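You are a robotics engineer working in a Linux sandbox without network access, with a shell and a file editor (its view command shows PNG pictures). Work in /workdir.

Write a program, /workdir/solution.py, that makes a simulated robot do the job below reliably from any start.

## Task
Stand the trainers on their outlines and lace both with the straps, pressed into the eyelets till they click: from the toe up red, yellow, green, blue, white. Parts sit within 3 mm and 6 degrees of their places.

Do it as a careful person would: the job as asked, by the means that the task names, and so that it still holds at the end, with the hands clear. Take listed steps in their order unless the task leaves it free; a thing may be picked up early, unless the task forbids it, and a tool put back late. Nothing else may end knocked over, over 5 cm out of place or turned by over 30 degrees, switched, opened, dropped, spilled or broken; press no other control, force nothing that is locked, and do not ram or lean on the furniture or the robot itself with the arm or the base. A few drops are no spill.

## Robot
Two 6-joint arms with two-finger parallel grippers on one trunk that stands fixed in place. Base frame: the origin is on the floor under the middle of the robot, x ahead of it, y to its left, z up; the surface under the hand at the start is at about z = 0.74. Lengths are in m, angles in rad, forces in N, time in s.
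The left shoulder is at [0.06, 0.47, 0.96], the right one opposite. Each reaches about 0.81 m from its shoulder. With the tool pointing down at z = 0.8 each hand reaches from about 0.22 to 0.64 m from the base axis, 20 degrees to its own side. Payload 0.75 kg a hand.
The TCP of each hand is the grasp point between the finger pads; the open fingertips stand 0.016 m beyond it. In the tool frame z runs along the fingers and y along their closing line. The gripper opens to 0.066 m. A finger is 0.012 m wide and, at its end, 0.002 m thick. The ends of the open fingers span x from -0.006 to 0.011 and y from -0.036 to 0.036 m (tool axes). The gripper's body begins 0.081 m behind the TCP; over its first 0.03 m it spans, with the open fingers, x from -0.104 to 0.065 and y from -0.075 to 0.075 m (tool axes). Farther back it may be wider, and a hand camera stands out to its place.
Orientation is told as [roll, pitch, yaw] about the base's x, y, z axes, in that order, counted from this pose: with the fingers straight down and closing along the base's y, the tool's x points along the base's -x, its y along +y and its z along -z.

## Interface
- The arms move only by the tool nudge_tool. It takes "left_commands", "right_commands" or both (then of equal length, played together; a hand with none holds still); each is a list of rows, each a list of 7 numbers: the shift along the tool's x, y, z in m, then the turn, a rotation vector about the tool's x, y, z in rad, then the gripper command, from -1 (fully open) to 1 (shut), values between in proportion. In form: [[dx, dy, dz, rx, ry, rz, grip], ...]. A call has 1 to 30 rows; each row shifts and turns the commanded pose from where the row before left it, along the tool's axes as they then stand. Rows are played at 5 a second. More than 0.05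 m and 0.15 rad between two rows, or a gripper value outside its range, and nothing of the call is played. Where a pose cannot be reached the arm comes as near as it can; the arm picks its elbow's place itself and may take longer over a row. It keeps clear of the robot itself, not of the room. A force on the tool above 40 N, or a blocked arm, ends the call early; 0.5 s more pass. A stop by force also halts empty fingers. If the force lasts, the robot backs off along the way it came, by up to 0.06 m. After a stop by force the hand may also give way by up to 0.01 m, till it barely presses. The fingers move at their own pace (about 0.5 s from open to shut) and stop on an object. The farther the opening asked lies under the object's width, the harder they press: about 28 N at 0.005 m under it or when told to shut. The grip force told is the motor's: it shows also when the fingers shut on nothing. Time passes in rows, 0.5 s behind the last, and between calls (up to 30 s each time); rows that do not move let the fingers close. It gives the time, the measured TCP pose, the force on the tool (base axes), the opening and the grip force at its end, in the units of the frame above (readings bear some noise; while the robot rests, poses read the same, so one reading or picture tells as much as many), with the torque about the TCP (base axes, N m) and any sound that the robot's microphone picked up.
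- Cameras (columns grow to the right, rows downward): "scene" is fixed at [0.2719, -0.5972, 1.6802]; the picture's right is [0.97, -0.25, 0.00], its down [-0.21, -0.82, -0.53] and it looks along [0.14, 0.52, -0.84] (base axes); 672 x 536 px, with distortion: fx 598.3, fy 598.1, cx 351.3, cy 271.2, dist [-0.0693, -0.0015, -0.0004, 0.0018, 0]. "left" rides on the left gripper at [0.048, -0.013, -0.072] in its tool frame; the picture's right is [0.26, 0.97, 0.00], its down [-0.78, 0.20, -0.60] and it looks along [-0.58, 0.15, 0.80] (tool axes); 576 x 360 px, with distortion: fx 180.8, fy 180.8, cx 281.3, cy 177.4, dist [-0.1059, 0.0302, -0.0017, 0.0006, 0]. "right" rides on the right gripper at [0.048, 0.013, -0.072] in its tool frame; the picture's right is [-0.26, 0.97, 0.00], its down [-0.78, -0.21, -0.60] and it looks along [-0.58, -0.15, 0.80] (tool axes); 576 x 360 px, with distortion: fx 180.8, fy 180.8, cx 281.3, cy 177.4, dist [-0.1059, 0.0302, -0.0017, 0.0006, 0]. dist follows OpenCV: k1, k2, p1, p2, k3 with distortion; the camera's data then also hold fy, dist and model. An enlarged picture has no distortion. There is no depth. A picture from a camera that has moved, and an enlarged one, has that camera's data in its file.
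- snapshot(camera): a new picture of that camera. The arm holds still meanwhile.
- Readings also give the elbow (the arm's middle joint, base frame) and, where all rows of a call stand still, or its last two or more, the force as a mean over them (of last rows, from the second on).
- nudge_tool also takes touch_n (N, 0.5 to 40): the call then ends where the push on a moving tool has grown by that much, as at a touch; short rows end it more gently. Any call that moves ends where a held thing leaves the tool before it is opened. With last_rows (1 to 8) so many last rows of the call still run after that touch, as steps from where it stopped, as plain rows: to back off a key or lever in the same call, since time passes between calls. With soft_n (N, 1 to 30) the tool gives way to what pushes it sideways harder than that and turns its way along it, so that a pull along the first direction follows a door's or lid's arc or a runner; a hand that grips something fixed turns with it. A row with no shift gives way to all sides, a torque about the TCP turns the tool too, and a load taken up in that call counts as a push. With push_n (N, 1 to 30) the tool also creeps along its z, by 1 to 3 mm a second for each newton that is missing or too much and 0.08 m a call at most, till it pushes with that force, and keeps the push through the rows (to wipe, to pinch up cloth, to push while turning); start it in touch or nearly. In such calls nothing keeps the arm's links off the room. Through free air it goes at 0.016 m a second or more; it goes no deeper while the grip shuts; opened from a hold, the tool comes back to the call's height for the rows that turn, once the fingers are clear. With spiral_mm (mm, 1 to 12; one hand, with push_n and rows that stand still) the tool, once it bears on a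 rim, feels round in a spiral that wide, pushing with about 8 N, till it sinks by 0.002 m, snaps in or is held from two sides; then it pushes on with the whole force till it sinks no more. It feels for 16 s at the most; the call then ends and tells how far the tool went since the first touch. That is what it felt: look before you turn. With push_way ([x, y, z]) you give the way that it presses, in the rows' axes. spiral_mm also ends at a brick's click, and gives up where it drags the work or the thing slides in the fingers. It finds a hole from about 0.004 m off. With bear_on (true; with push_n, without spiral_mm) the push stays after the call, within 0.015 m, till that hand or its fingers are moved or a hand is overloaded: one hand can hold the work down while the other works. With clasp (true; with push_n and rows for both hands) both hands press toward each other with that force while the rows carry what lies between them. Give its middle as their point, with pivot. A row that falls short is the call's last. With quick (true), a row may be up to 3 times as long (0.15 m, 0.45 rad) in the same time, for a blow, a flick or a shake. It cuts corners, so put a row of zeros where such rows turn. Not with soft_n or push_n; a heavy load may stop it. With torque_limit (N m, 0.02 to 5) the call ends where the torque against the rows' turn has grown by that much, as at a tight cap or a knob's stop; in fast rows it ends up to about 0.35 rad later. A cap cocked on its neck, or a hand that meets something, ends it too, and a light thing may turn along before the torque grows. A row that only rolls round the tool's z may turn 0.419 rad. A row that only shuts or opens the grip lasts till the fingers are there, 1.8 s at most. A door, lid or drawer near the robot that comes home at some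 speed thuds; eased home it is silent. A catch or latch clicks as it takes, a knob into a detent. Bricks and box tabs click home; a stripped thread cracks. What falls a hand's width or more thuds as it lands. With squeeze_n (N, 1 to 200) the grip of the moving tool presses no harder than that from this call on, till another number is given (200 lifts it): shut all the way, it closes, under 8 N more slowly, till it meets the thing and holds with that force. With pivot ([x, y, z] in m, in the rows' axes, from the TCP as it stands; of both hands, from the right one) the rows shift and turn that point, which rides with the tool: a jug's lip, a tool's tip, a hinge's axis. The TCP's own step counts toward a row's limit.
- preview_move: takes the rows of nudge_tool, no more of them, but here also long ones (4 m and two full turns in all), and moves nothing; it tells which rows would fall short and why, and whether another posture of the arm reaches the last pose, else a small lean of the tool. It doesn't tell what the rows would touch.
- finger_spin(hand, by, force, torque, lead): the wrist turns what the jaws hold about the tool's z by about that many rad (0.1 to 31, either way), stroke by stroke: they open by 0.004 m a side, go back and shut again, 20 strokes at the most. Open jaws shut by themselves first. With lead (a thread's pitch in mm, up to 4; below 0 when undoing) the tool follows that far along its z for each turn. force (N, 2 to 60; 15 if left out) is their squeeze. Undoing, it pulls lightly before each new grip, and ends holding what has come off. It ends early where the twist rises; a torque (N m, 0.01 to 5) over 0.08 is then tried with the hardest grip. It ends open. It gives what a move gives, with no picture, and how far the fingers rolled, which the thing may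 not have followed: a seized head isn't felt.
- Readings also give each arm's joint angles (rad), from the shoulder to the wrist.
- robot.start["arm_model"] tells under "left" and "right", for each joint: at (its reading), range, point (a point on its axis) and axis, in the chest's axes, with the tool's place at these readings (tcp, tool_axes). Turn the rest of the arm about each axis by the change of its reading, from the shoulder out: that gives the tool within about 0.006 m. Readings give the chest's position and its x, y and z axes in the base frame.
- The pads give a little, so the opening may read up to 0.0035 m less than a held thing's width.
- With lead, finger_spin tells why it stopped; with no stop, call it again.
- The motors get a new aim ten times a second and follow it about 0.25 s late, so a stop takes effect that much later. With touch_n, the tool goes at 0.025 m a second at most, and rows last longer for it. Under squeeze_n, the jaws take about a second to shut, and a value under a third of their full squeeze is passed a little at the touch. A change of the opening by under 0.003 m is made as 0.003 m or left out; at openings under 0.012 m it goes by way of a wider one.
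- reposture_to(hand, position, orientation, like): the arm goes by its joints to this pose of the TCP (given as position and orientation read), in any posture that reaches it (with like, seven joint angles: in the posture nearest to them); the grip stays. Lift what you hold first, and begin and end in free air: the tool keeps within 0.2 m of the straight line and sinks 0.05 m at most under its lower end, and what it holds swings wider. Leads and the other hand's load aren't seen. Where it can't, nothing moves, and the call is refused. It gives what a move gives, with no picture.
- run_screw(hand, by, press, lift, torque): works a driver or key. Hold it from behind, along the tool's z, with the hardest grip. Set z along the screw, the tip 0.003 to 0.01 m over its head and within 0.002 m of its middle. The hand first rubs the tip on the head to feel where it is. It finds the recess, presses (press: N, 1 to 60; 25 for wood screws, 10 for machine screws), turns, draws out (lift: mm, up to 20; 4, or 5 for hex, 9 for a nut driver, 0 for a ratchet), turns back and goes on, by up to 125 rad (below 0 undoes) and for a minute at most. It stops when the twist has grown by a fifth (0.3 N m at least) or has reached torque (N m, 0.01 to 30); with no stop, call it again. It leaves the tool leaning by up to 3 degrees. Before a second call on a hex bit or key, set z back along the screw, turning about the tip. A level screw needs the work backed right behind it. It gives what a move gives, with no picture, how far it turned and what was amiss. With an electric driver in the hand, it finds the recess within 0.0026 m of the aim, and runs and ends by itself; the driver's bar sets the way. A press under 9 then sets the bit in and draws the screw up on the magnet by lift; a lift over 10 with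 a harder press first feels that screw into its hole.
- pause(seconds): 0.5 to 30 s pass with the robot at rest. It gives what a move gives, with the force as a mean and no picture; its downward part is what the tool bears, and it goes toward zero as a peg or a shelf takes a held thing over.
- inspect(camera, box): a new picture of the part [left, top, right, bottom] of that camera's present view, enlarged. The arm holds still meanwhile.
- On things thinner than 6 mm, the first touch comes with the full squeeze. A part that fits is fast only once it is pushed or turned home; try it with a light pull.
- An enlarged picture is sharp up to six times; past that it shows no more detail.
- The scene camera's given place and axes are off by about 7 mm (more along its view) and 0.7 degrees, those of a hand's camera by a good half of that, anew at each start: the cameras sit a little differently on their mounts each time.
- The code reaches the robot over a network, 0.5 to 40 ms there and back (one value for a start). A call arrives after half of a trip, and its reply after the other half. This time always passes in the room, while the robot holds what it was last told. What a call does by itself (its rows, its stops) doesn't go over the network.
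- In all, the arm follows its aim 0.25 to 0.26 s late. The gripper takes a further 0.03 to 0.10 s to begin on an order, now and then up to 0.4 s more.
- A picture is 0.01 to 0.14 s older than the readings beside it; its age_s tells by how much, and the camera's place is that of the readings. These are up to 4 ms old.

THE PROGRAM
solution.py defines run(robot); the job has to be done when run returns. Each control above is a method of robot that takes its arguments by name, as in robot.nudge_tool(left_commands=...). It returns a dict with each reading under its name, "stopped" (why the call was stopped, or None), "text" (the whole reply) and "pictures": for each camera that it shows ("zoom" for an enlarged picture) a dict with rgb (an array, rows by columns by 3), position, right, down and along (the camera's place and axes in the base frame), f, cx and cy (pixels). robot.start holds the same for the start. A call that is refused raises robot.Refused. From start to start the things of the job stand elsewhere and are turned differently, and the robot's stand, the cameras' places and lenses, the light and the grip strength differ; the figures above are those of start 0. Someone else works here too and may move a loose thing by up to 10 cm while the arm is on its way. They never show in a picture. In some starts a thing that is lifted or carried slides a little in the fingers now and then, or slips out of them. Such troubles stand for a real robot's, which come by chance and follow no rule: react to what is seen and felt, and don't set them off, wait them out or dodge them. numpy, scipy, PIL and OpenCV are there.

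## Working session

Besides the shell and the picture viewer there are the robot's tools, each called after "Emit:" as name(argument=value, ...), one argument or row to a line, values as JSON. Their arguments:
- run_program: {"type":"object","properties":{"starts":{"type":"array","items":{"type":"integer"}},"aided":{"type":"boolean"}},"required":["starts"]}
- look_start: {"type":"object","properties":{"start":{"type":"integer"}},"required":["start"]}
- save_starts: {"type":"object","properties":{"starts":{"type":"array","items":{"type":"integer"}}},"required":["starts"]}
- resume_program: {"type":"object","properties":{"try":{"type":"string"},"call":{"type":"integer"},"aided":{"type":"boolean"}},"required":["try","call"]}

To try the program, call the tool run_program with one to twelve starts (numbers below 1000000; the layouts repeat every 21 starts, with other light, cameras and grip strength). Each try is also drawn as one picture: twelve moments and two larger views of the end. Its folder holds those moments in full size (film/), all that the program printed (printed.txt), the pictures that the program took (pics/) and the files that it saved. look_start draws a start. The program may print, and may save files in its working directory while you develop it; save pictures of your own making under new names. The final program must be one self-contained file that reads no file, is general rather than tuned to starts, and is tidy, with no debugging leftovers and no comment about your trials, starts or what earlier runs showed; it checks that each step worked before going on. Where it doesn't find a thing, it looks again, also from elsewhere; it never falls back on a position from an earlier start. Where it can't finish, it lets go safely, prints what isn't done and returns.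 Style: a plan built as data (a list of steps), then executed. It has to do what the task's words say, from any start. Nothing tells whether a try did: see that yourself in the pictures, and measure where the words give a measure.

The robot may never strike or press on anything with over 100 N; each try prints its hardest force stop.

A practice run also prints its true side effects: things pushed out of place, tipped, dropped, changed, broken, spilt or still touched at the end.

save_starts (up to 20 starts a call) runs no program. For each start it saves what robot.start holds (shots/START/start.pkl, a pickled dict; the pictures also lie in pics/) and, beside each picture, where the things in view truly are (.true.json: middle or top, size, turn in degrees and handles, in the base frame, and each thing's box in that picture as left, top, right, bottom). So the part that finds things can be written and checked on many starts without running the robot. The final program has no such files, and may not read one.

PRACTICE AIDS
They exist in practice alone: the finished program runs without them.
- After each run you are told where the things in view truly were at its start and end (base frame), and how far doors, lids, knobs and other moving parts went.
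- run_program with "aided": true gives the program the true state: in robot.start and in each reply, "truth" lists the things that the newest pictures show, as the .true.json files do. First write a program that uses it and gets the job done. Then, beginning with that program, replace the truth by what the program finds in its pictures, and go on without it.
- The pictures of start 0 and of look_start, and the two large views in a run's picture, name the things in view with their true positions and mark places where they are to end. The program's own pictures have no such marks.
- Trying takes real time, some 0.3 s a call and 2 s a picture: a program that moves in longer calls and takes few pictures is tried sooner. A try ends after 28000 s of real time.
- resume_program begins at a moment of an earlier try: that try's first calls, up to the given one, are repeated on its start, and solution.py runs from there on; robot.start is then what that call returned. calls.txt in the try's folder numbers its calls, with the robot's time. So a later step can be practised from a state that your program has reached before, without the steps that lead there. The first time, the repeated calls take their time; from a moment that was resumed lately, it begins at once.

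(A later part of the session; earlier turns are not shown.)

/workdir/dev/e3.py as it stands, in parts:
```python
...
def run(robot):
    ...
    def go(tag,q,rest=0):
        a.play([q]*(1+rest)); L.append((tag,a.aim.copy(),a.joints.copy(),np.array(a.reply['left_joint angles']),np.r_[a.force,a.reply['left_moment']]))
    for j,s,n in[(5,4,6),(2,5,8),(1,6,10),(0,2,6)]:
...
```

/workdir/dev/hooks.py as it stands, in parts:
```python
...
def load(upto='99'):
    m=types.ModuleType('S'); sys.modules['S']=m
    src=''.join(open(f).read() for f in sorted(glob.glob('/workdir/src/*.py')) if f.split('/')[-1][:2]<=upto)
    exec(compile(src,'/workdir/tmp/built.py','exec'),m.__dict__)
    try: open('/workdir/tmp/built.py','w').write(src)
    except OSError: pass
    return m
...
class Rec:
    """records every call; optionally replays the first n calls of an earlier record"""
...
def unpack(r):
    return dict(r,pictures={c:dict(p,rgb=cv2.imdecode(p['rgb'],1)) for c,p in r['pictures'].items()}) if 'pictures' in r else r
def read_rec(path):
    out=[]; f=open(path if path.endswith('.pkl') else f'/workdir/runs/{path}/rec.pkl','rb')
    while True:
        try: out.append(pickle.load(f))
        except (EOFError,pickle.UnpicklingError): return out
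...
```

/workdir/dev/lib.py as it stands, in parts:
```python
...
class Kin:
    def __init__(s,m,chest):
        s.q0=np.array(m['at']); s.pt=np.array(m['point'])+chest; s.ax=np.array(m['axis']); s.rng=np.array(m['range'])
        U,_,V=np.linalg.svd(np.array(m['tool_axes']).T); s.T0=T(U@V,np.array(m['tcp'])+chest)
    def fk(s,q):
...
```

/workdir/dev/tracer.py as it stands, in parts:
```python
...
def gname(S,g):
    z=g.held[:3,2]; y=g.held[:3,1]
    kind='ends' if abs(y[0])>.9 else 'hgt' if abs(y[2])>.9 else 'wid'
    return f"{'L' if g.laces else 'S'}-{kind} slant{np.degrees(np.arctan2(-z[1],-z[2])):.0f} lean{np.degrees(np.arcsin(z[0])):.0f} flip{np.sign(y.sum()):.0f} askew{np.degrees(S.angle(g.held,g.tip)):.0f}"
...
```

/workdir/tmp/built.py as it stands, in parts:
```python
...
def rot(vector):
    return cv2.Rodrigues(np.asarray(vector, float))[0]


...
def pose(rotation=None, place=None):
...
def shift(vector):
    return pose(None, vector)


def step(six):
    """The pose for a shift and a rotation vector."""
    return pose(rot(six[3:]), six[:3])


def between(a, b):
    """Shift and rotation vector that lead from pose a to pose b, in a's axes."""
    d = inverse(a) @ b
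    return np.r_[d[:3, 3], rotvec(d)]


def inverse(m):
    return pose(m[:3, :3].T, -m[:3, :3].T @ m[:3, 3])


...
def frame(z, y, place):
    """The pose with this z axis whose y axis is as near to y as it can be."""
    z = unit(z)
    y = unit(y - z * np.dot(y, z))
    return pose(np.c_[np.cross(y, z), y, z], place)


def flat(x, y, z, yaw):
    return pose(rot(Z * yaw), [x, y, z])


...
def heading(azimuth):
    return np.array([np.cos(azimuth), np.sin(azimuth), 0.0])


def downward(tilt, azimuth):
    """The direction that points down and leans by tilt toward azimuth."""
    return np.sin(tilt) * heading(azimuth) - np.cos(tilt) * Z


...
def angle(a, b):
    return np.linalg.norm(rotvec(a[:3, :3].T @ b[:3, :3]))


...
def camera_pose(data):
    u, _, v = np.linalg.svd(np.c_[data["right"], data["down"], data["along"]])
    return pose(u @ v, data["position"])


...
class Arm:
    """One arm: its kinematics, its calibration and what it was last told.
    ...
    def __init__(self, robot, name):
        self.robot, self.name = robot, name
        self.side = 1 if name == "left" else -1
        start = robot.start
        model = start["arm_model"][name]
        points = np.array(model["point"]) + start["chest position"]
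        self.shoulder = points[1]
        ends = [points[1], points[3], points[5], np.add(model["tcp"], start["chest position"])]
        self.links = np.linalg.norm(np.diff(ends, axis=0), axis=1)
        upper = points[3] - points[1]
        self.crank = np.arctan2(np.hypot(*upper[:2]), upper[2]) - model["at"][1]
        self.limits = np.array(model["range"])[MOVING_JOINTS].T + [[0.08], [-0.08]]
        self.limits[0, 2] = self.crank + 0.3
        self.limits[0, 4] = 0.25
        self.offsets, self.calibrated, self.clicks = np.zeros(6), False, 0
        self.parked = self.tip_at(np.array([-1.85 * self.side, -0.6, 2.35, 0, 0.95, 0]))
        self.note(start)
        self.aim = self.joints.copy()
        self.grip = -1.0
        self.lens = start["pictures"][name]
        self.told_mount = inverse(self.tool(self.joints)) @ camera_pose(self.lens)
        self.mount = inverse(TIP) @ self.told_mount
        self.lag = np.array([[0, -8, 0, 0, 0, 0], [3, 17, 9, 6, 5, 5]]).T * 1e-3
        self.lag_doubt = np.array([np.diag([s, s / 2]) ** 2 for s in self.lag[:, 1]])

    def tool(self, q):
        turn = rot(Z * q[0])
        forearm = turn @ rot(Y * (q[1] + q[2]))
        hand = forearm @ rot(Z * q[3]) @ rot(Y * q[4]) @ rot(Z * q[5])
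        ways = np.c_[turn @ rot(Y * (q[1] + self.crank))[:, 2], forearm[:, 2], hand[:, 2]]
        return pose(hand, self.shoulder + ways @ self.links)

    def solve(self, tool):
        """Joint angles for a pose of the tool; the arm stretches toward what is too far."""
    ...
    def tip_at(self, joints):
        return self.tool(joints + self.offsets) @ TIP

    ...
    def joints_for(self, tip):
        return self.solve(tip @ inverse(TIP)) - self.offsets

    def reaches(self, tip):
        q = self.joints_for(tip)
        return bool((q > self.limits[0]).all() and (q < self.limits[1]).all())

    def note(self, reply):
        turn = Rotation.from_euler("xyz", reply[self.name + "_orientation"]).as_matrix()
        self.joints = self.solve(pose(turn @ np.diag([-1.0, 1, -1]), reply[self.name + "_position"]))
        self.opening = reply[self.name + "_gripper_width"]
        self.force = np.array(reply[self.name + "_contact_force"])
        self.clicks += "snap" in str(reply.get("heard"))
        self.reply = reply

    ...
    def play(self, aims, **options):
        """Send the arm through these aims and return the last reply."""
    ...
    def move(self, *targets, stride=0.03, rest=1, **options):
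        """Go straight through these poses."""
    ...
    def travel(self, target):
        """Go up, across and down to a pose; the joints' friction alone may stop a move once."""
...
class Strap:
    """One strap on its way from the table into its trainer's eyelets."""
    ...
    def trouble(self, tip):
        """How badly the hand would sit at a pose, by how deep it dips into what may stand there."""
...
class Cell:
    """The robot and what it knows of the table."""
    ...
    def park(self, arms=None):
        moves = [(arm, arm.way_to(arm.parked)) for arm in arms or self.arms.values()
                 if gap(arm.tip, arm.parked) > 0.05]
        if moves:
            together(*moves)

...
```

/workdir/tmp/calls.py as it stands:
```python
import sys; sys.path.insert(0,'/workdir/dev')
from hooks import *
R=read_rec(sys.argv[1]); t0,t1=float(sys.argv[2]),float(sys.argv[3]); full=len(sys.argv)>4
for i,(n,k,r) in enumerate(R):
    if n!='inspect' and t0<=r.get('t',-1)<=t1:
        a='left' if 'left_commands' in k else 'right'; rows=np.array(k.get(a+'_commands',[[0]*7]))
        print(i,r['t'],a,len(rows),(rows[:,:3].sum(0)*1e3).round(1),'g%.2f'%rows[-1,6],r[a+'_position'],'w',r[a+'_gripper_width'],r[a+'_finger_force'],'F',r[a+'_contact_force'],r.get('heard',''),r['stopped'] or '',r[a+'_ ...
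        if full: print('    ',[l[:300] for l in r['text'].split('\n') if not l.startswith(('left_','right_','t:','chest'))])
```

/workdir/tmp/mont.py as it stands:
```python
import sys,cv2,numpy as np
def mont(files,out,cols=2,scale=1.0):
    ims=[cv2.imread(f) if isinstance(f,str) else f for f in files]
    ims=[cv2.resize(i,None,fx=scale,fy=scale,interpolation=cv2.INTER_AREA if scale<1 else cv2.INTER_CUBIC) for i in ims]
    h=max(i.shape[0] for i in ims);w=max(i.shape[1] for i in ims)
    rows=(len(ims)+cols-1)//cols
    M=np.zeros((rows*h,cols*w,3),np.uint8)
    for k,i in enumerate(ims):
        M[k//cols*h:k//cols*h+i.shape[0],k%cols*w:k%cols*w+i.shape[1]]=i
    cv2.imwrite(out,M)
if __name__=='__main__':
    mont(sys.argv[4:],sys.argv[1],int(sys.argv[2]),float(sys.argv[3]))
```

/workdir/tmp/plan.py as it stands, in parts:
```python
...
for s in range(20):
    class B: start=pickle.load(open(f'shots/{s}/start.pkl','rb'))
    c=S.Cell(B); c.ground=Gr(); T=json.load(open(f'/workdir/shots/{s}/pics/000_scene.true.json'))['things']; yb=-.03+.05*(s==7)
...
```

View /workdir/tmp/a.png

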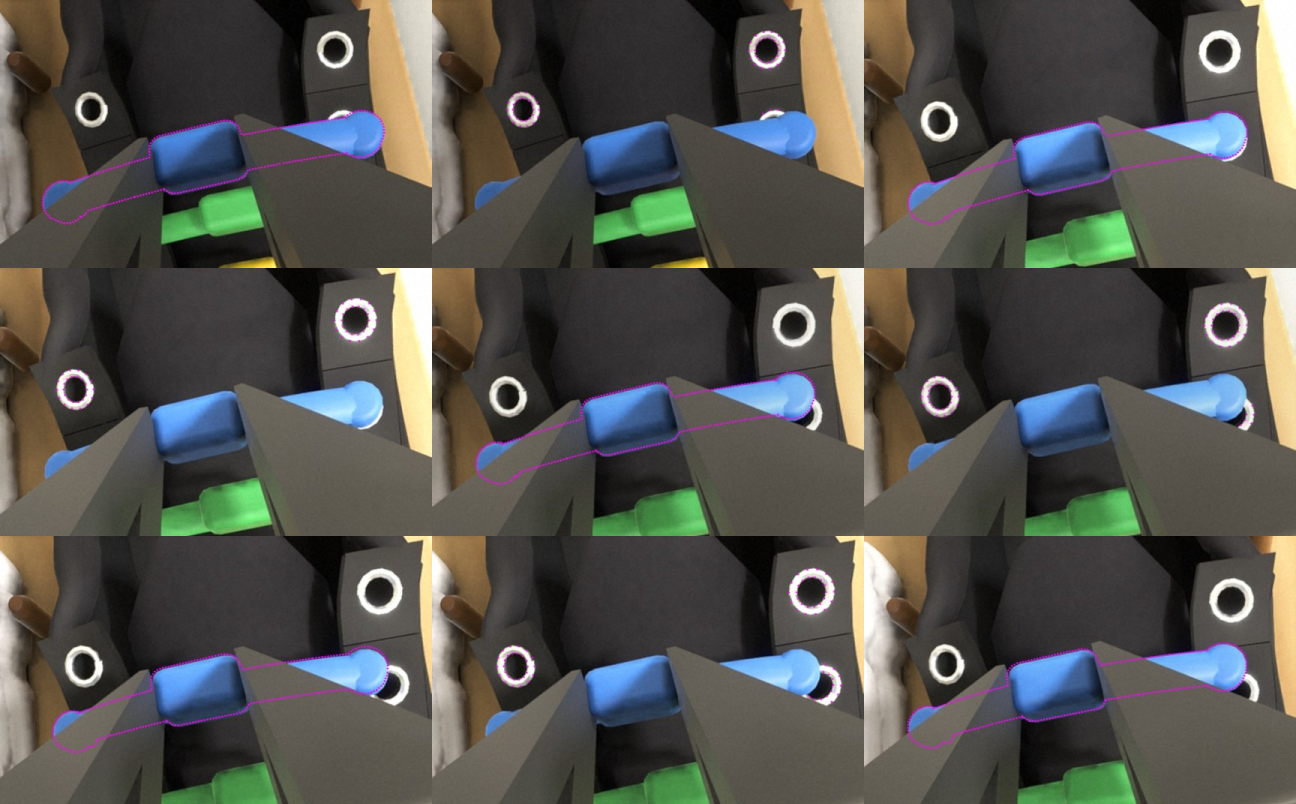

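```bash
cd /workdir/runs; cat > ../tmp/mount.py <<'EOF'
import sys; sys.path.insert(0,'/workdir/dev')
from hooks import *
from scipy.optimize import least_squares
np.set_printoptions(precision=2,suppress=True,linewidth=220)
S=load()
for run in sys.argv[1:]:
  R=read_rec(run)
  class Rb: start=unpack(R[0][2])
  for name in ('left','right'):
    a=S.Arm(Rb,name); P=[(a.tool(a.joints),S.camera_pose(Rb.start['pictures'][name]))]
    for i in range(1,len(R)):
        n,k,r=R[i]
        if n=='inspect' and k['camera']==name and R[i-1][0]=='nudge_tool':
            a.note(R[i-1][2]); P.append((a.tool(a.joints),S.camera_pose(r['pictures']['zoom'])))
    def res(x,mode):
        out=[]
        for T,C in P:
            M=T@a.told_mount@S.step(x[:6])
            if mode>=1: M=S.shift(x[6:9])@M
            if mode>=2: M=S.pose(S.rot(x[9:])@M[:3,:3],M[:3,3])
            out.append(S.between(M,C)*1e3)
        return np.array(out)
    for mode in (0,1,2):
        x=least_squares(lambda x:np.r_[res(x,mode).ravel(),x*1e-3],np.zeros(12),loss='soft_l1',f_scale=.5).x
        print(run,name,len(P),mode,x*1e3,'med',np.median(abs(res(x,mode)),0))
    print((a.told_mount@S.step(x[:6]))[:3].round(4).tolist(), 'start res',res(x,2)[0])
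EOF
python ../tmp/mount.py 019_start0 019_start3
```

```text
019_start0 left 97 0 [-0.24  0.45  0.36  0.75 -0.04 -1.32  0.    0.    0.    0.    0.    0.  ] med [0.24 0.35 0.13 0.61 0.6  0.66]
019_start0 left 97 1 [-0.36  0.01  1.04  0.75 -0.04 -1.32 -0.68  0.15  0.7   0.    0.    0.  ] med [0.12 0.11 0.1  0.61 0.6  0.66]
019_start0 left 97 2 [-0.36  0.01  1.04  1.25  0.47 -0.76 -0.68  0.15  0.7  -0.97 -0.86 -0.3 ] med [0.12 0.11 0.1  0.44 0.4  0.41]
[[0.2559, -0.7758, -0.5767, 0.0483], [0.9667, 0.2054, 0.1527, -0.0128], [-0.0, -0.5966, 0.8025, -0.0724]] start res [ 0.04  0.08 -0.11 -0.66  0.63  1.21]
019_start0 right 134 0 [-0.54  0.04  0.31  1.75  0.99 -0.62  0.    0.    0.    0.    0.    0.  ] med [0.72 0.26 0.2  1.01 0.79 0.39]
019_start0 right 134 1 [-1.84 -0.19  0.39  1.75  0.99 -0.62  0.44  1.74  0.64  0.    0.    0.  ] med [0.12 0.12 0.11 1.01 0.79 0.39]
019_start0 right 134 2 [-1.84 -0.19  0.39  2.16  1.08 -0.4   0.44  1.74  0.64 -0.8  -0.95 -0.58] med [0.12 0.12 0.11 0.39 0.43 0.38]
[[-0.2558, -0.7758, -0.5768, 0.0483], [0.9667, -0.2052, -0.1527, 0.0128], [0.0, -0.5967, 0.8025, -0.0725]] start res [ 0.06 -0.18  0.15 -1.04 -0.3   0.24]
019_start3 left 121 0 [ 0.03  0.08  0.17  0.6  -0.23  1.69  0.    0.    0.    0.    0.    0.  ] med [0.13 0.18 0.35 0.46 0.61 0.38]
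019_start3 left 121 1 [ 0.57 -0.26  0.2   0.6  -0.23  1.69  0.28 -0.54  0.51  0.    0.    0.  ] med [0.1  0.13 0.08 0.46 0.61 0.38]
019_start3 left 121 2 [ 0.57 -0.26  0.2   1.2  -0.08  1.35  0.28 -0.54  0.51  0.54 -0.64 -0.16] med [0.1  0.13 0.08 0.44 0.49 0.43]
[[0.256, -0.7757, -0.5769, 0.0484], [0.9667, 0.2054, 0.1529, -0.0128], [-0.0001, -0.5968, 0.8024, -0.0724]] start res [ 0.02 -0.16  0.13 -0.45 -0.12 -1.69]
019_start3 right 88 0 [ 0.34  0.77  0.3  -0.31 -0.11 -0.39  0.    0.    0.    0.    0.    0.  ] med [0.35 0.39 0.19 0.45 0.49 0.4 ]
019_start3 right 88 1 [ 0.9   0.35  1.38 -0.31 -0.11 -0.39 -1.29 -0.66  0.55  0.    0.    0.  ] med [0.09 0.12 0.11 0.45 0.49 0.4 ]
019_start3 right 88 2 [ 0.9   0.35  1.38 -0.04 -0.18 -0.77 -1.29 -0.66  0.55  0.53 -0.53  0.03] med [0.09 0.12 0.11 0.4  0.4  0.36]
[[-0.256, -0.7756, -0.577, 0.0483], [0.9667, -0.2055, -0.1527, 0.0128], [-0.0001, -0.5969, 0.8024, -0.0724]] start res [ 0.07  0.19 -0.3   0.42 -0.36  0.41]
```

```bash
cd /workdir; python - <<'EOF'
import sys; sys.path.insert(0,'/workdir/dev')
from hooks import *
np.set_printoptions(precision=2,suppress=True,linewidth=220)
S=load()
for s in range(0,20,3):
    st=pickle.load(open(f'shots/{s}/start.pkl','rb'))
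    class Rb: start=st
    for name in ('left','right'):
        a=S.Arm(Rb,name); m=st['arm_model'][name]
        C=S.camera_pose(st['pictures'][name])
        T=S.pose(np.array(m['tool_axes']).T,np.add(m['tcp'],st['chest position']))
        q=np.array(m['at'])[S.MOVING_JOINTS]
        print(s,name[0],'read',a.told_mount[:3,3]*1e3,'model',(S.inverse(T)@C)[:3,3]*1e3,'fk(at)',(S.inverse(a.tool(q))@C)[:3,3]*1e3,'links',a.links*1e3,'sh',a.shoulder*1e3,round(a.crank,4))
print({k:(v if k!='rgb' else 0) for k,v in st['pictures']['left'].items()}.items().__repr__()[:100]); print([repr(list(st['pictures']['left'][k])) for k in ('position','right')]); print(m)
EOF
```

```text
0 l read [ 49.01 -12.62 -73.22] model [ 48.9  -12.78 -73.13] fk(at) [  49.94 -817.31  -62.21] links [305.9  300.03 199.72] sh [ 59.9 470.1 960. ] 0.1959
0 r read [ 47.93  14.58 -72.88] model [ 47.66  14.46 -73.02] fk(at) [ 47.55  14.48 -72.93] links [305.87 299.99 199.71] sh [  59.9 -469.9  960. ] 0.1958
3 l read [ 48.13 -13.3  -72.72] model [ 48.07 -13.1  -72.85] fk(at) [  49.59 -904.17  -63.42] links [305.88 299.91 199.72] sh [ 59.9 469.9 960. ] 0.1962
3 r read [ 49.61  12.21 -73.3 ] model [ 49.64  12.21 -73.19] fk(at) [ 49.57  12.2  -73.12] links [305.9  299.93 199.81] sh [  59.9 -470.1  960. ] 0.1961
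6 l read [ 49.15 -12.95 -72.48] model [ 49.08 -12.88 -72.52] fk(at) [  50.44 -742.05  -65.34] links [305.87 299.99 199.72] sh [ 59.8 470.  960. ] 0.1961
6 r read [ 48.34  14.36 -73.21] model [ 48.09  14.28 -72.99] fk(at) [ 48.1   14.32 -72.9 ] links [305.85 299.98 199.71] sh [  59.8 -470.   960. ] 0.1961
9 l read [ 48.66 -12.33 -72.92] model [ 48.7  -12.27 -72.85] fk(at) [  50.06 -845.2   -62.57] links [305.81 300.05 199.72] sh [ 60.  469.9 960. ] 0.196
9 r read [ 46.98  13.87 -72.83] model [ 47.11  13.78 -72.79] fk(at) [ 47.1   13.8  -72.73] links [305.84 300.01 199.71] sh [  60.  -470.1  960. ] 0.196
12 l read [ 47.49 -12.52 -73.18] model [ 47.72 -12.7  -73.06] fk(at) [  48.5  -859.21  -62.15] links [305.89 299.99 199.72] sh [ 60.1 470.1 960. ] 0.1959
12 r read [ 48.59  11.05 -73.08] model [ 48.68  10.79 -73.1 ] fk(at) [ 48.72  10.81 -73.06] links [305.85 299.96 199.81] sh [  60.1 -469.9  960. ] 0.1962
15 l read [ 48.23 -13.22 -72.63] model [ 48.26 -13.3  -72.58] fk(at) [  50.69 -824.82  -62.19] links [305.8  300.04 199.72] sh [ 60.1 470.  960.1] 0.1959
15 r read [ 49.61  12.13 -72.87] model [ 49.63  12.39 -72.76] fk(at) [ 49.64  12.46 -72.75] links [305.82 299.93 199.71] sh [  60.1 -470.   960.1] 0.1962
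18 l read [ 48.93 -13.   -72.96] model [ 49.13 -12.75 -72.95] fk(at) [  49.98 -788.69  -64.52] links [305.88 299.9  199.72] sh [ 60.1 470.  960. ] 0.1961
18 r read [ 48.35  14.33 -72.94] model [ 48.36  14.31 -73.06] fk(at) [ 48.31  14.45 -73.  ] links [305.84 299.93 199.71] sh [  60.1 -470.   960. ] 0.1961
dict_items([('position', array([0.3 , 0.07, 1.04])), ('right', array([-0.26,  0.97,  0.01])), ('down
['[np.float64(0.2957), np.float64(0.0692), np.float64(1.0428)]', '[np.float64(-0.2577), np.float64(0.9662), np.float64(0.0121)]']
{'at': [0.72257, 0.18588, 0.0, 1.42419, 0.00052, 1.54113, 0.7189], 'range': [[-3.05433, 3.05433], [-1.81514, 1.22173], [0.0, 0.0], [0.03491, 3.10669], [-3.05433, 3.05433], [-1.8326, 2.19911], [-3.05433, 3.05433]], 'point': [[0.06, -0.47, -0.0481], [0.06, -0.47, 0.0], [0.06, -0.47, 0.0], [0.1455, -0.3946, 0.2838], [0.2954, -0.2624, 0.276], [0.3703, -0.1964, 0.272], [0.3695, -0.197, 0.1673]], 'axis': [[0.0, 0.0, 1.0], [-0.6614, 0.7501, 0.0], [0.0, 0.0, 0.0], [-0.6614, 0.7501, 0.0], [0.7495, 0.6609, -0.0393], [-0.6613, 0.7501, 0.0006], [-0.0076, -0.0059, -1.0]], 'slides': [False, False, False, False, False, False, False], 'tcp': [0.3689, -0.1975, 0.0723], 'tool_axes': [[-1.0, -0.0029, 0.0068], [-0.0029, 1.0, -0.0059], [-0.0068, -0.0059, -1.0]]}
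```

```bash
cd /workdir/runs; sed -i "s/'med',np.median(abs(res(x,mode)),0))/'p90',np.percentile(abs(res(x,mode)),90,axis=0),'max',abs(res(x,mode)).max(0))/; s/for mode in (0,1,2)/for mode in (2,)/; s/x\*1e3,'p90'/'p90'/" ../tmp/mount.py; python ../tmp/mount.py 019_start0 019_start2 019_start3 | grep -v 'start res'
```

```text
019_start0 left 97 2 p90 [0.27 0.26 0.24 0.93 1.01 1.11] max [0.53 0.55 0.4  2.01 1.94 1.99]
019_start0 right 134 2 p90 [0.3  0.32 0.27 0.99 1.09 0.87] max [0.5  0.41 0.47 1.78 1.78 1.62]
019_start2 left 93 2 p90 [0.28 0.26 0.24 1.21 1.1  1.08] max [0.44 0.4  0.48 1.52 1.95 1.6 ]
019_start2 right 75 2 p90 [0.26 0.3  0.26 0.99 1.27 0.73] max [0.37 0.4  0.37 1.52 1.82 1.4 ]
019_start3 left 121 2 p90 [0.25 0.28 0.25 1.1  1.01 0.98] max [0.63 0.52 0.53 1.41 1.9  1.69]
019_start3 right 88 2 p90 [0.25 0.25 0.23 1.07 1.03 0.88] max [0.35 0.33 0.55 1.69 1.98 1.81]
```

```bash
cd /workdir/runs; g(){ grep -v '^$' $1/printed.txt | awk -v a=$2 -v b=$3 '{t=$1+0} t>=a && t<=b' | sed 's/  */ /g; s/\[ /[/g; s/ \]/]/g; s/hold True w//' | cut -c1-${4:-150}; echo; }; g 019_start3 178 215; g 019_start3 236 270; g 019_start0 236 256; g 019_start0 545 562; g 019_start2 578 600
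```

```text
183s check_14.8 sup 0.96/270 [0.1 -0.8 -2.] [0.4 -0.2 0.4]
188s put_aside True [0.439 0.161 0.744] yaw100 up[0.99 0.17 0.02]
188s choose_grasp L-ends slant60 lean0 flip1 askew0 trouble 0.00
194s track True sup 0.95/254 [1.2 -0.7 -45.4] [0.9 -1.1 -0.3]
194s take False w26.9
201s seek_near True sup 0.93/152 [0.442 0.161 0.743] yaw99 up[0.99 0.16 0.01]
201s choose_grasp L-ends slant66 lean0 flip1 askew0 trouble 0.00
206s track True sup 0.94/253 [-0.1 -0.9 -48.] [0.7 -0.7 0.3]
207s track True sup 0.94/251 [-1.4 -0.4 -23.8] [-0.1 -0.5 -0.1]
208s track True sup 0.95/254 [-0.7 -1.2 -14.] [-0.1 -0.7 0.1]
212s check_14.8 sup 0.97/283 [-0.1 -0.7 -1.2] [-0.4 0.6 0.2]
212s take True w14.8

236s scene_hints yellow strap of the left trainer [[(0.603), (-0.362)], [(0.779), (-0.07)], [(0.669), (-0.177)], [(0.595), (-0.547)]]
242s seek_near True sup 0.86/108 [0.606 -0.363 0.755] yaw90 up[-0.02 -0.02 1.]
242s choose_grasp L-ends slant46 lean0 flip1 askew0 trouble 0.00
248s track True sup 0.81/226 [0.8 -0.9 -46.8] [-0.5 -0.8 0.8]
248s take False w26.9
255s seek_near True sup 0.85/115 [0.606 -0.363 0.755] yaw90 up[-0.02 -0.02 1.]
255s choose_grasp L-ends slant46 lean0 flip1 askew0 trouble 0.00
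260s track True sup 0.83/228 [0.6 0.6 -45.8] [-0.6 -1. 0.8]
260s take False w25.8
267s seek_near True sup 0.83/114 [0.606 -0.363 0.755] yaw90 up[-0.02 -0.02 1.]
267s choose_grasp S-wid slant-0 lean0 flip1 askew0 trouble 0.00

238s scene_hints yellow strap of the left trainer [[(0.61), (-0.355)], [(0.808), (-0.114)], [(0.777), (-0.126)], [(0.619), (-0.527)]]
246s seek_near True sup 0.80/101 [0.613 -0.362 0.755] yaw90 up[-0.01 -0.02 1.]
246s choose_grasp L-ends slant46 lean0 flip1 askew0 trouble 0.00
247s note right stopped in row 4 (right hand): the force on the tool passed its limit at 40 N (the reading F [-34.2 -6.2 -7.4]
251s track True sup 0.82/225 [3.9 -2.7 -49.9] [-1.3 -0.6 0.7]
252s track True sup 0.78/219 [1.1 -0.9 -24.5] [-0.6 0.1 0.5]
254s track True sup 0.75/216 [-0. -0.8 -12.3] [-0.3 0.2 0.1]

546s put_aside True [0.439 0.165 0.74] yaw-100 up[-0.01 0.02 1.]
546s choose_grasp L-ends slant54 lean0 flip1 askew0 trouble 0.00
554s track True sup 0.55/146 [8.2 -0.1 -45.8] [-0.3 2.7 -0.3]
555s track True sup 0.98/301 [-1.3 3. -20.3] [0. -3.8 0.8]
556s track True sup 0.98/288 [-4.1 0.8 -14.1] [-0.6 -1.1 0.5]
557s track True sup 0.99/286 [0.3 1. -9.8] [-0.3 0. 0.1]
560s take False w0.0

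578s scene_hints white strap of the right trainer [[(0.281), (0.029)], [(0.335), (-0.101)], [(0.575), (0.588)], [(0.569), (0.468)]]
583s seek_near True sup 0.94/171 [0.283 0.028 0.744] yaw-78 up[-0.98 -0.21 0.01]
583s choose_grasp S-hgt slant90 lean-15 flip1 askew0 trouble 0.00
590s track True sup 0.90/171 [3. -5.5 -43.7] [-0.2 -0.9 -0.1]
591s track True sup 0.95/174 [0.1 -0.8 -22.3] [-0.7 -0.2 -0.1]
591s take False w21.0
600s seek_near True sup 0.92/175 [0.283 0.028 0.744] yaw-78 up[-0.98 -0.21 0.01]
600s choose_grasp S-ends slant90 lean0 flip-1 askew0 trouble 0.00
```

```bash
cd /workdir/runs; g(){ grep -v '^$' $1/printed.txt | awk -v a=$2 -v b=$3 '{t=$1+0} t>=a && t<=b' | sed 's/  */ /g; s/\[ /[/g; s/ \]/]/g; s/hold True w//' | cut -c1-${4:-150}; echo; }; g 019_start0 505 545;  g 019_start0 561 590; python ../tmp/calls.py 019_start0 245 248 1 | grep -v '^ '; cd 019_start0; python ../../tmp/mont.py ../../tmp/a.png 3 0.75 $(ls o*_5[3-7]?s* | head -9); ls o*_5[3-7]?s* | head -9
```

```text
511s scene_hints blue strap of the right trainer [[(0.476), (0.291)], [(0.504), (0.439)], [(0.709), (0.528)], [(0.39), (0.412)]]
516s seek_near True sup 0.96/128 [0.481 0.298 0.754] yaw90 up[-0.01 -0.01 1.]
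516s choose_grasp S-wid slant-0 lean28 flip1 askew0 trouble 0.00
522s track True sup 0.85/129 [5.6 1.1 -41.8] [0.9 -2. -0.3]
523s track True sup 0.82/127 [0.7 -0.1 -25.3] [0.8 -0.8 -0.3]
524s track True sup 0.78/120 [0.5 -0.9 -12.8] [0.3 0.4 -0.]
528s check_7.8 sup 0.89/102 [0.7 -0.3 2.8] [-0.8 -1. 0.1]
528s take True w7.8
541s check_7.8 sup 0.89/101 [1. -0.4 2.8] [-0.5 -1.6 0.2]

568s seek_near True sup 0.95/160 [0.455 0.162 0.743] yaw81 up[0.99 -0.16 0.]
568s choose_grasp S-hgt slant90 lean0 flip-1 askew0 trouble 0.00
573s track True sup 0.95/185 [2.5 -2.2 -40.3] [0.1 -0.2 0.]
575s track True sup 0.95/191 [-0.3 0.1 -23.8] [0.1 -0.2 -0.2]
576s track True sup 0.97/189 [0. -2.3 -14.1] [0.7 0.2 -0.1]
577s track True sup 0.95/189 [0.8 -1. -8.5] [0.4 0.1 -0.2]
581s check_9.9 sup 0.98/165 [-1.1 -0.3 -0.1] [0.3 -0.1 0.2]
581s take True w9.9
588s check_9.9 sup 0.96/163 [-1.1 -0.4 -0.1] [0.3 -0.1 0.2]

199 245.5 right 25 [-279.1 -736.2  144.7] g0.27 [0.6147, -0.3644, 0.9323] w 0.0239 0.0 F [-34.5, -5.6, -7.4]   [0.185, 0.906, 0.0, 0.553, 0.01, 1.714, -0.017]
201 247.2 right 19 [138.  -15.6  37. ] g0.22 [0.6188, -0.3712, 0.928] w 0.0269 0.1 F [-34.2, -6.2, -7.4]  stopped in row 4 (right hand): the force on the tool passed its limit at 40 N (the readings are from after the stop); the commanded pose is now the measured one [0.192, 0.859, 0.0, 0.656, -0.049, 1.618, 0.051]
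o225_541s_blue_hold89.jpg
o226_554s_blue_track55.jpg
o227_555s_blue_track98.jpg
o228_556s_blue_track98.jpg
o229_557s_blue_track99.jpg
o230_568s_blue_seek95.jpg
o231_573s_blue_track95.jpg
o232_575s_blue_track95.jpg
o233_576s_blue_track97.jpg
```

View /workdir/tmp/a.png

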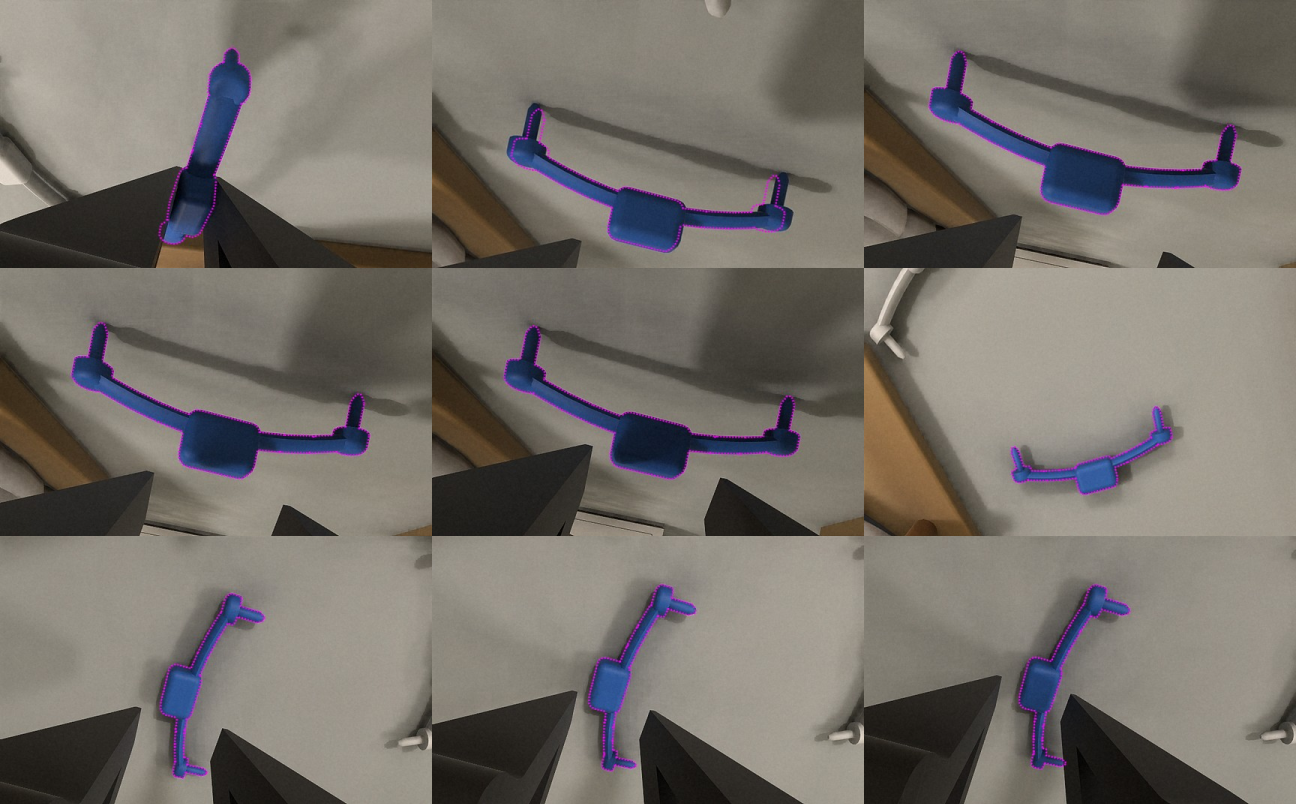

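```bash
cd /workdir/runs; g(){ grep -v '^$' $1/printed.txt | awk -v a=$2 -v b=$3 '{t=$1+0} t>=a && t<=b' | sed 's/  */ /g; s/\[ /[/g; s/ \]/]/g; s/hold True w//' | cut -c1-${4:-150}; echo; }; g 019_start0 280 291;  g 019_start3 645 775 170; cd 019_start3; python ../../tmp/mont.py ../../tmp/a.png 4 0.56 $(ls o*white* | awk 'NR%3==1' | head -16); ls o*white* | awk 'NR%3==1' | head -16 | tr '\n' ' '
```

```text
284s scene_hints yellow strap of the right trainer [[(0.718), (0.279)], [(0.769), (0.08)], [(0.488), (0.318)], [(0.421), (0.309)]]
290s seek_near True sup 0.93/139 [0.729 0.283 0.746] yaw64 up[0.9 -0.44 -0.01]
290s choose_grasp FAILED the yellow strap of the right trainer is out of reach

648s scene_hints white strap of the right trainer [[(0.629), (0.38)], [(0.569), (0.537)], [(0.445), (0.335)], [(0.569), (0.476)]]
655s seek_near True sup 0.92/172 [0.628 0.383 0.745] yaw155 up[0.43 0.91 -0.]
655s choose_grasp S-ends slant134 lean0 flip1 askew11 trouble 2.10
660s track True sup 0.74/176 [1.9 -4. -43.4] [-0.8 1.2 0.2]
662s track True sup 0.68/159 [1.2 -3.4 -26.5] [0.1 0.9 -0.5]
663s track True sup 0.71/148 [2.7 0.8 -14.1] [-2.4 -0.5 -0.1]
664s track False sup 0.30/53 [0.5 -0.6 -10.4] [0.2 0.3 0.2]
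664s take False w26.9
672s seek_near True sup 0.92/169 [0.63 0.391 0.745] yaw148 up[0.53 0.85 -0.01]
672s choose_grasp S-ends slant114 lean0 flip-1 askew15 trouble 3.29
678s track True sup 0.93/164 [0.2 -1.9 -40.2] [-0.7 -1.1 -0.4]
679s track True sup 0.98/105 [1.5 3.6 -25.8] [-0.5 0.1 -0.4]
680s track True sup 0.96/103 [-0.2 1.5 -14.1] [0.1 -0.2 0.1]
684s check_14.6 sup 0.93/50 [-1.3 0.1 -2.3] [0.2 5.6 0.7]
684s take True w14.6
693s check_14.6 sup 0.87/46 [-1.2 -0. -2.3] [0.3 5.5 0.8]
698s put_aside True [0.438 0.161 0.744] yaw100 up[0.99 0.17 0.01]
698s choose_grasp L-ends slant60 lean0 flip1 askew0 trouble 0.00
708s track True sup 0.91/259 [-0.9 -2.6 -42.9] [0.2 1.4 0.8]
709s track True sup 0.89/264 [-2.1 2.2 -18.6] [-0.4 1.7 0.2]
710s track True sup 0.89/263 [0.1 0.8 -14.7] [0.1 0.5 0.4]
715s check_14.8 sup 0.77/239 [0.3 0.5 -0.6] [21.1 0. -0.8]
715s take True w14.8
721s measure [3.4 10.9 29.9] [-1.1 -0.5 0.5] shoe [1.4 1.5 -1.2] [-0.2 -0.6 0.2] 14.8 sup 0.69/129 [0.4 0.8 -0.6] [21. 0.1 -0.8]
723s measure [-1. 1.8 18.5] [-1.1 -0.1 -1.1] shoe [1.4 1.5 -1.2] [-0.2 -0.6 0.2] 14.8 sup 0.78/183 [0.2 -0. -0.7] [20.2 -0.1 -1.6]
724s measure [-0.9 0.4 12.] [0.8 0.3 -0.5] shoe [1.4 1.5 -1.2] [-0.2 -0.6 0.2] 14.8 sup 0.78/213 [0.3 0.3 -0.6] [21.1 -0.1 -2.1]
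726s measure [-2.9 -0.6 6.1] [-1.9 -0.6 -0.5] shoe [1.4 1.5 -1.2] [-0.2 -0.6 0.2] 14.8 sup 0.74/223 [0.5 0.4 -0.5] [20. -0.4 -2.5]
730s measure [0.3 4.5 16.1] [0.2 -0. -0.] shoe [1.4 1.5 -1.2] [-0.2 -0.6 0.2] 14.8 sup 0.75/187 [0.5 0.5 -0.6] [20.3 -0.4 -2.7]
732s measure [-1. -0.5 12.2] [0.5 0.1 -0.] shoe [1.4 1.5 -1.2] [-0.2 -0.6 0.2] 14.8 sup 0.76/207 [0.5 0.5 -0.5] [20.8 -0.4 -2.6]
734s measure [-1.3 -2.1 6.8] [-0.7 0.3 0.2] shoe [1.4 1.5 -1.2] [-0.2 -0.6 0.2] 14.8 sup 0.72/215 [0.4 0.2 -0.6] [20.8 -0.5 -2.3]
738s measure [0.7 3.3 18.5] [-1.2 0.5 -0.3] shoe [1.4 1.5 -1.2] [-0.2 -0.6 0.2] 14.8 sup 0.75/176 [0.4 0.2 -0.6] [20. -0.4 -2.5]
739s measure [-0.1 0.5 12.5] [1.2 0.4 -0.2] shoe [1.4 1.5 -1.2] [-0.2 -0.6 0.2] 14.8 sup 0.75/199 [0.5 0.4 -0.6] [21.2 -0.5 -2.4]
741s measure [-2.3 -1.7 5.4] [-2. -0.1 -0.1] shoe [1.4 1.5 -1.2] [-0.2 -0.6 0.2] 14.8 sup 0.69/211 [0.5 0.4 -0.5] [20. -0.4 -2.5]
744s measure [-0.5 3.6 15.9] [0.1 0.2 -0.2] shoe [1.4 1.5 -1.2] [-0.2 -0.6 0.2] 14.8 sup 0.78/193 [0.5 0.5 -0.6] [20.1 -0.4 -2.6]
746s measure [-1. -0.4 10.8] [2.5 0.1 -0.2] shoe [1.4 1.5 -1.2] [-0.2 -0.6 0.2] 14.8 sup 0.70/195 [0.5 0.4 -0.5] [22.5 -0.4 -2.7]
748s measure [-2.8 -1.4 5.6] [-3.6 -0.1 -0.] shoe [1.4 1.5 -1.2] [-0.2 -0.6 0.2] 14.8 sup 0.68/204 [0.5 0.6 -0.5] [19.8 -0.3 -2.7]
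751s measure [-0.2 3. 16.7] [0.4 0.1 -0.1] shoe [1.4 1.5 -1.2] [-0.2 -0.6 0.2] 14.8 sup 0.77/191 [0.5 0.5 -0.5] [20.1 -0.3 -2.8]
753s measure [-0.5 -1.7 14.6] [-0.3 -0.5 -0.4] shoe [1.4 1.5 -1.2] [-0.2 -0.6 0.2] 14.8 sup 0.75/192 [0.5 0.5 -0.5] [20.2 -0.3 -2.8]
754s measure [0.2 -1.3 10.1] [1.3 -0.2 0.3] shoe [1.4 1.5 -1.2] [-0.2 -0.6 0.2] 14.8 sup 0.71/200 [0.5 0.4 -0.5] [21.3 -0.4 -2.6]
755s measure [-0.3 -0.7 10.3] [-1. 0.1 -0.1] shoe [1.4 1.5 -1.2] [-0.2 -0.6 0.2] 14.8 sup 0.74/203 [0.5 0.5 -0.5] [20.2 -0.3 -2.7]
757s measure [-1.1 -1. 4.6] [-1.8 0.3 -0.] shoe [1.4 1.5 -1.2] [-0.2 -0.6 0.2] 14.8 sup 0.59/181 [0.4 0.7 -0.5] [18.9 -0.2 -2.6]
761s measure [-0.5 3.6 18.9] [0.5 0.5 -0.3] shoe [1.4 1.5 -1.2] [-0.2 -0.6 0.2] 14.8 sup 0.79/187 [0.4 0.6 -0.6] [19.6 -0.2 -2.7]
762s measure [-0.2 -0.6 12.8] [1.6 -0.2 0.2] shoe [1.4 1.5 -1.2] [-0.2 -0.6 0.2] 14.8 sup 0.74/198 [0.4 0.5 -0.5] [21. -0.2 -2.5]
764s measure [-1.3 -0.9 3.8] [-2.5 -0. 0.1] shoe [1.4 1.5 -1.2] [-0.2 -0.6 0.2] 14.8 sup 0.61/187 [0.4 0.7 -0.5] [19.1 -0.2 -2.3]
769s press None [0.1 -0.4 -2.8] [-1.9 0. 0.1] F[7. -11.9 26.6]
772s thread False [0.2 -0.7 11.5] [-1.7 -0. 0.4] F[11.7 -18. -9.8]

o219_615s_white_seek95.jpg o222_621s_white_track88.jpg o226_632s_white_hold84.jpg o232_642s_white_seated32.jpg o235_662s_white_track68.jpg o238_672s_white_seek92.jpg o241_680s_white_track96.jpg o244_708s_white_track91.jpg o247_715s_white_hold77.jpg o252_724s_white_hold78.jpg o258_732s_white_hold76.jpg o264_739s_white_hold75.jpg o270_746s_white_hold70.jpg o276_753s_white_hold75.jpg o282_757s_white_hold59.jpg o288_764s_white_hold61.jpg 
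```

View /workdir/tmp/a.png

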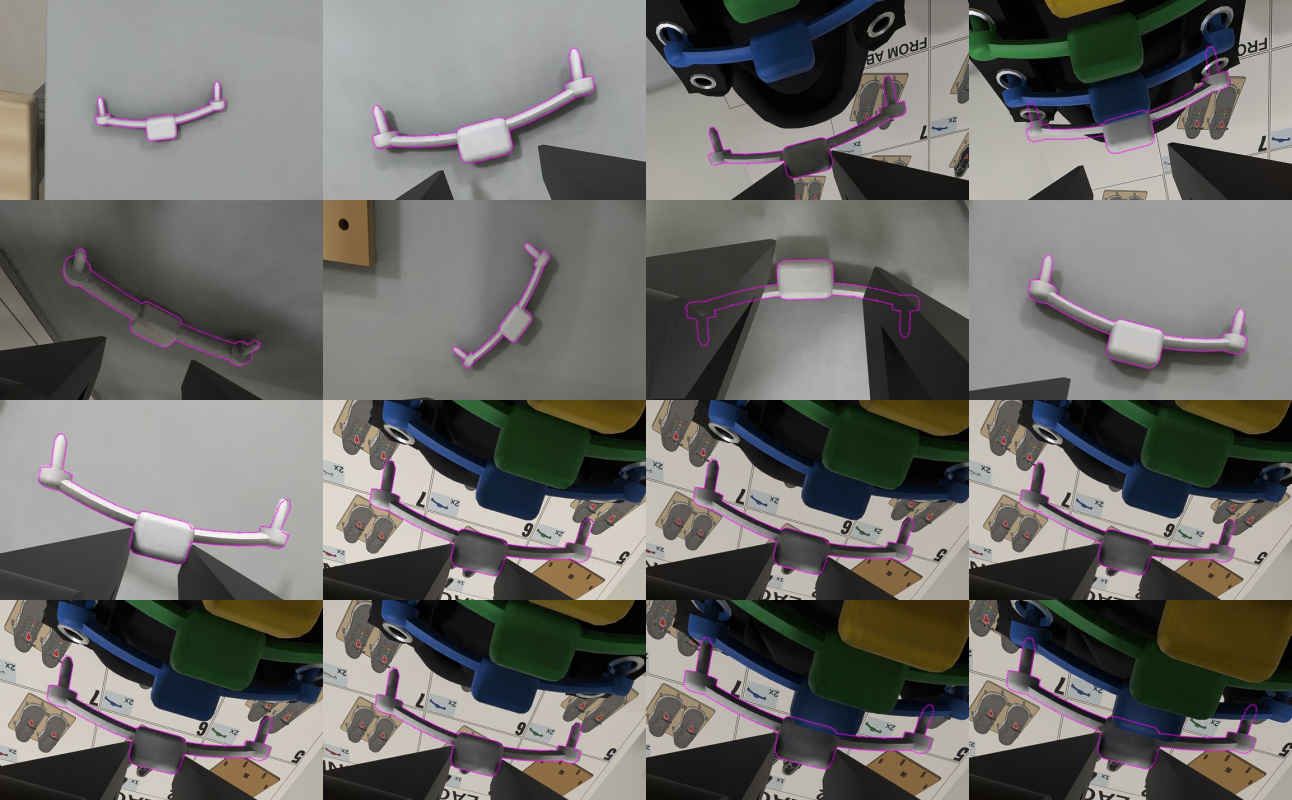

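```bash
cd /workdir/runs; cat > ../tmp/d2.py <<'EOF'
import sys; sys.path.insert(0,'/workdir/dev')
from hooks import *; from tracer import gname
np.set_printoptions(precision=2,suppress=True,linewidth=220)
S=load()
c,k=pickle.load(open(glob.glob('/workdir/runs/019_start0/ck07*')[0],'rb'))
s=S.Strap(c.trainers['right'],'yellow'); a=s.arm
P=S.flat(.729,.283,.7445,np.radians(64))@S.pose(S.rot(S.X*np.pi/2)); print(P[:3,2],a.limits,np.degrees(a.offsets))
for g in S.GRASPS:
    if S.angle(g.held,g.tip)>.01: continue
    for p in (P,P@S.HALF_TURN):
        t=p@g.tip
        if t[2,2]<-.54 and 'ends' in gname(S,g) and t[0,2]>.2: print(gname(S,g),t[:3,2],a.joints_for(t),a.joints_for(t@S.shift(-S.Z*.045)),s.trouble(t))
EOF
python ../tmp/d2.py
```

```text
[ 0.9  -0.44  0.  ] [[-2.97 -1.74  0.5  -2.97  0.25 -2.97]
 [ 2.97  1.14  3.03  2.97  2.12  2.97]] [ 0.   -0.36  0.45 -1.49  0.56  0.29]
S-ends slant114 lean0 flip1 askew0 [ 0.37 -0.18 -0.91] [-0.25  1.41  0.19 -0.06  1.12  0.22] [-0.25  1.35  0.19 -0.06  1.19  0.22] inf
S-ends slant124 lean0 flip1 askew0 [ 0.5  -0.25 -0.83] [-0.24  1.28  0.51 -0.14  0.76  0.29] [-0.23  1.05  0.86 -0.17  0.65  0.34] inf
S-ends slant134 lean0 flip1 askew0 [ 0.62 -0.3  -0.72] [-0.23  1.16  0.85 -0.37  0.4   0.52] [-0.22  0.97  1.13 -0.49  0.32  0.65] inf
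S-ends slant114 lean0 flip-1 askew0 [ 0.37 -0.18 -0.91] [-0.25  1.42  0.19 -0.06  1.12 -2.92] [-0.25  1.35  0.19 -0.06  1.18 -2.92] inf
S-ends slant124 lean0 flip-1 askew0 [ 0.5  -0.25 -0.83] [-0.24  1.27  0.55 -0.15  0.74 -2.84] [-0.23  1.04  0.88 -0.18  0.64 -2.8 ] inf
S-ends slant134 lean0 flip-1 askew0 [ 0.62 -0.3  -0.72] [-0.23  1.16  0.86 -0.38  0.39 -2.61] [-0.22  0.97  1.14 -0.51  0.31 -2.47] inf
```

```bash
cd /workdir; cat > dev/e7.py <<'EOF'
import sys; sys.path.insert(0,'/workdir/dev')
from hooks import *
S=load()
def extra(r): return [l[:400] for l in r['text'].split('\n') if not l.startswith(('left_','right_','t:','chest','stops so')) and 'joints allow' not in l]
def run(robot):
    robot=Rec(robot); c=S.Cell(robot); a=c.arms['left']; c.park([c.arms['right']])
    a.travel(S.frame(-S.Z,S.Y,[.36,.22,.93]))
    rng=np.random.default_rng(0); out=[]; t0=time.time()
    while len(out)<500:
        d=S.downward(np.radians(rng.uniform(0,62)),rng.uniform(-1.6,1.6))
        T=S.frame(d,S.heading(rng.uniform(0,6.3)),[rng.uniform(.22,.4),rng.uniform(-.1,.5),rng.uniform(.74,.85)])
        if not a.reaches(T): continue
        q=a.joints_for(T); aims=np.linspace(a.aim,q,9)[1:]
        rows=[[*map(float,S.between(a.tool(p),a.tool(n))),-1.0] for p,n in zip([a.aim,*aims],aims)]
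        try: r=robot.preview_move(left_commands=rows)
        except robot.Refused as e: print('refused',e); continue
        out.append((aims,r['text']))
        if len(out)<4: print({k:v for k,v in r.items() if k!='pictures'})
    print('real',time.time()-t0); pickle.dump(out,open('prev.pkl','wb'))
    r=robot.pause(seconds=.5); print('t',r['t'])
    q=np.array([-1.065,.40,2.175,-.848,.773,-.86])
    up=S.shift(S.Z*.1)@a.tip_at(q); a.travel(up); print('lag',(a.aim-a.joints)*1e3,extra(a.reply))
    a.move(S.shift(-S.Z*.02)@a.tip_at(q)); print(extra(a.reply),a.reply['stopped'],[k for k in a.reply if not k.startswith(('left_','right_'))],(a.aim-a.joints)*1e3)
    r=robot.preview_move(left_commands=[[0,0,-.01,0,0,0,-1]]); print(r['text'])
    goal=a.tool(a.joints_for(S.shift(S.Z*.03)@a.tip))
    from scipy.spatial.transform import Rotation
    r=robot.reposture_to(hand='left',position=goal[:3,3].tolist(),orientation=Rotation.from_matrix(goal[:3,:3]@np.diag([-1.,1,-1])).as_euler('xyz').tolist(),like=a.reply['left_joint angles'])
    a.note(r); a.aim=a.solve(goal); print('reposture',r['t'],extra(r),(a.aim-a.joints)*1e3)
    a.play([a.aim]*2); print('still',(a.aim-a.joints)*1e3)
    for k in range(3):
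        a.travel(S.frame(-S.Z,S.Y,[.36,.22,.93]) if k%2==0 else up); print('travel',(a.aim-a.joints)*1e3)
    print('\n'*2500)
EOF
cat > solution.py <<'EOF'
import sys; sys.path.insert(0,'/workdir/dev')
from e7 import run
EOF
```

```text
(no output)
```

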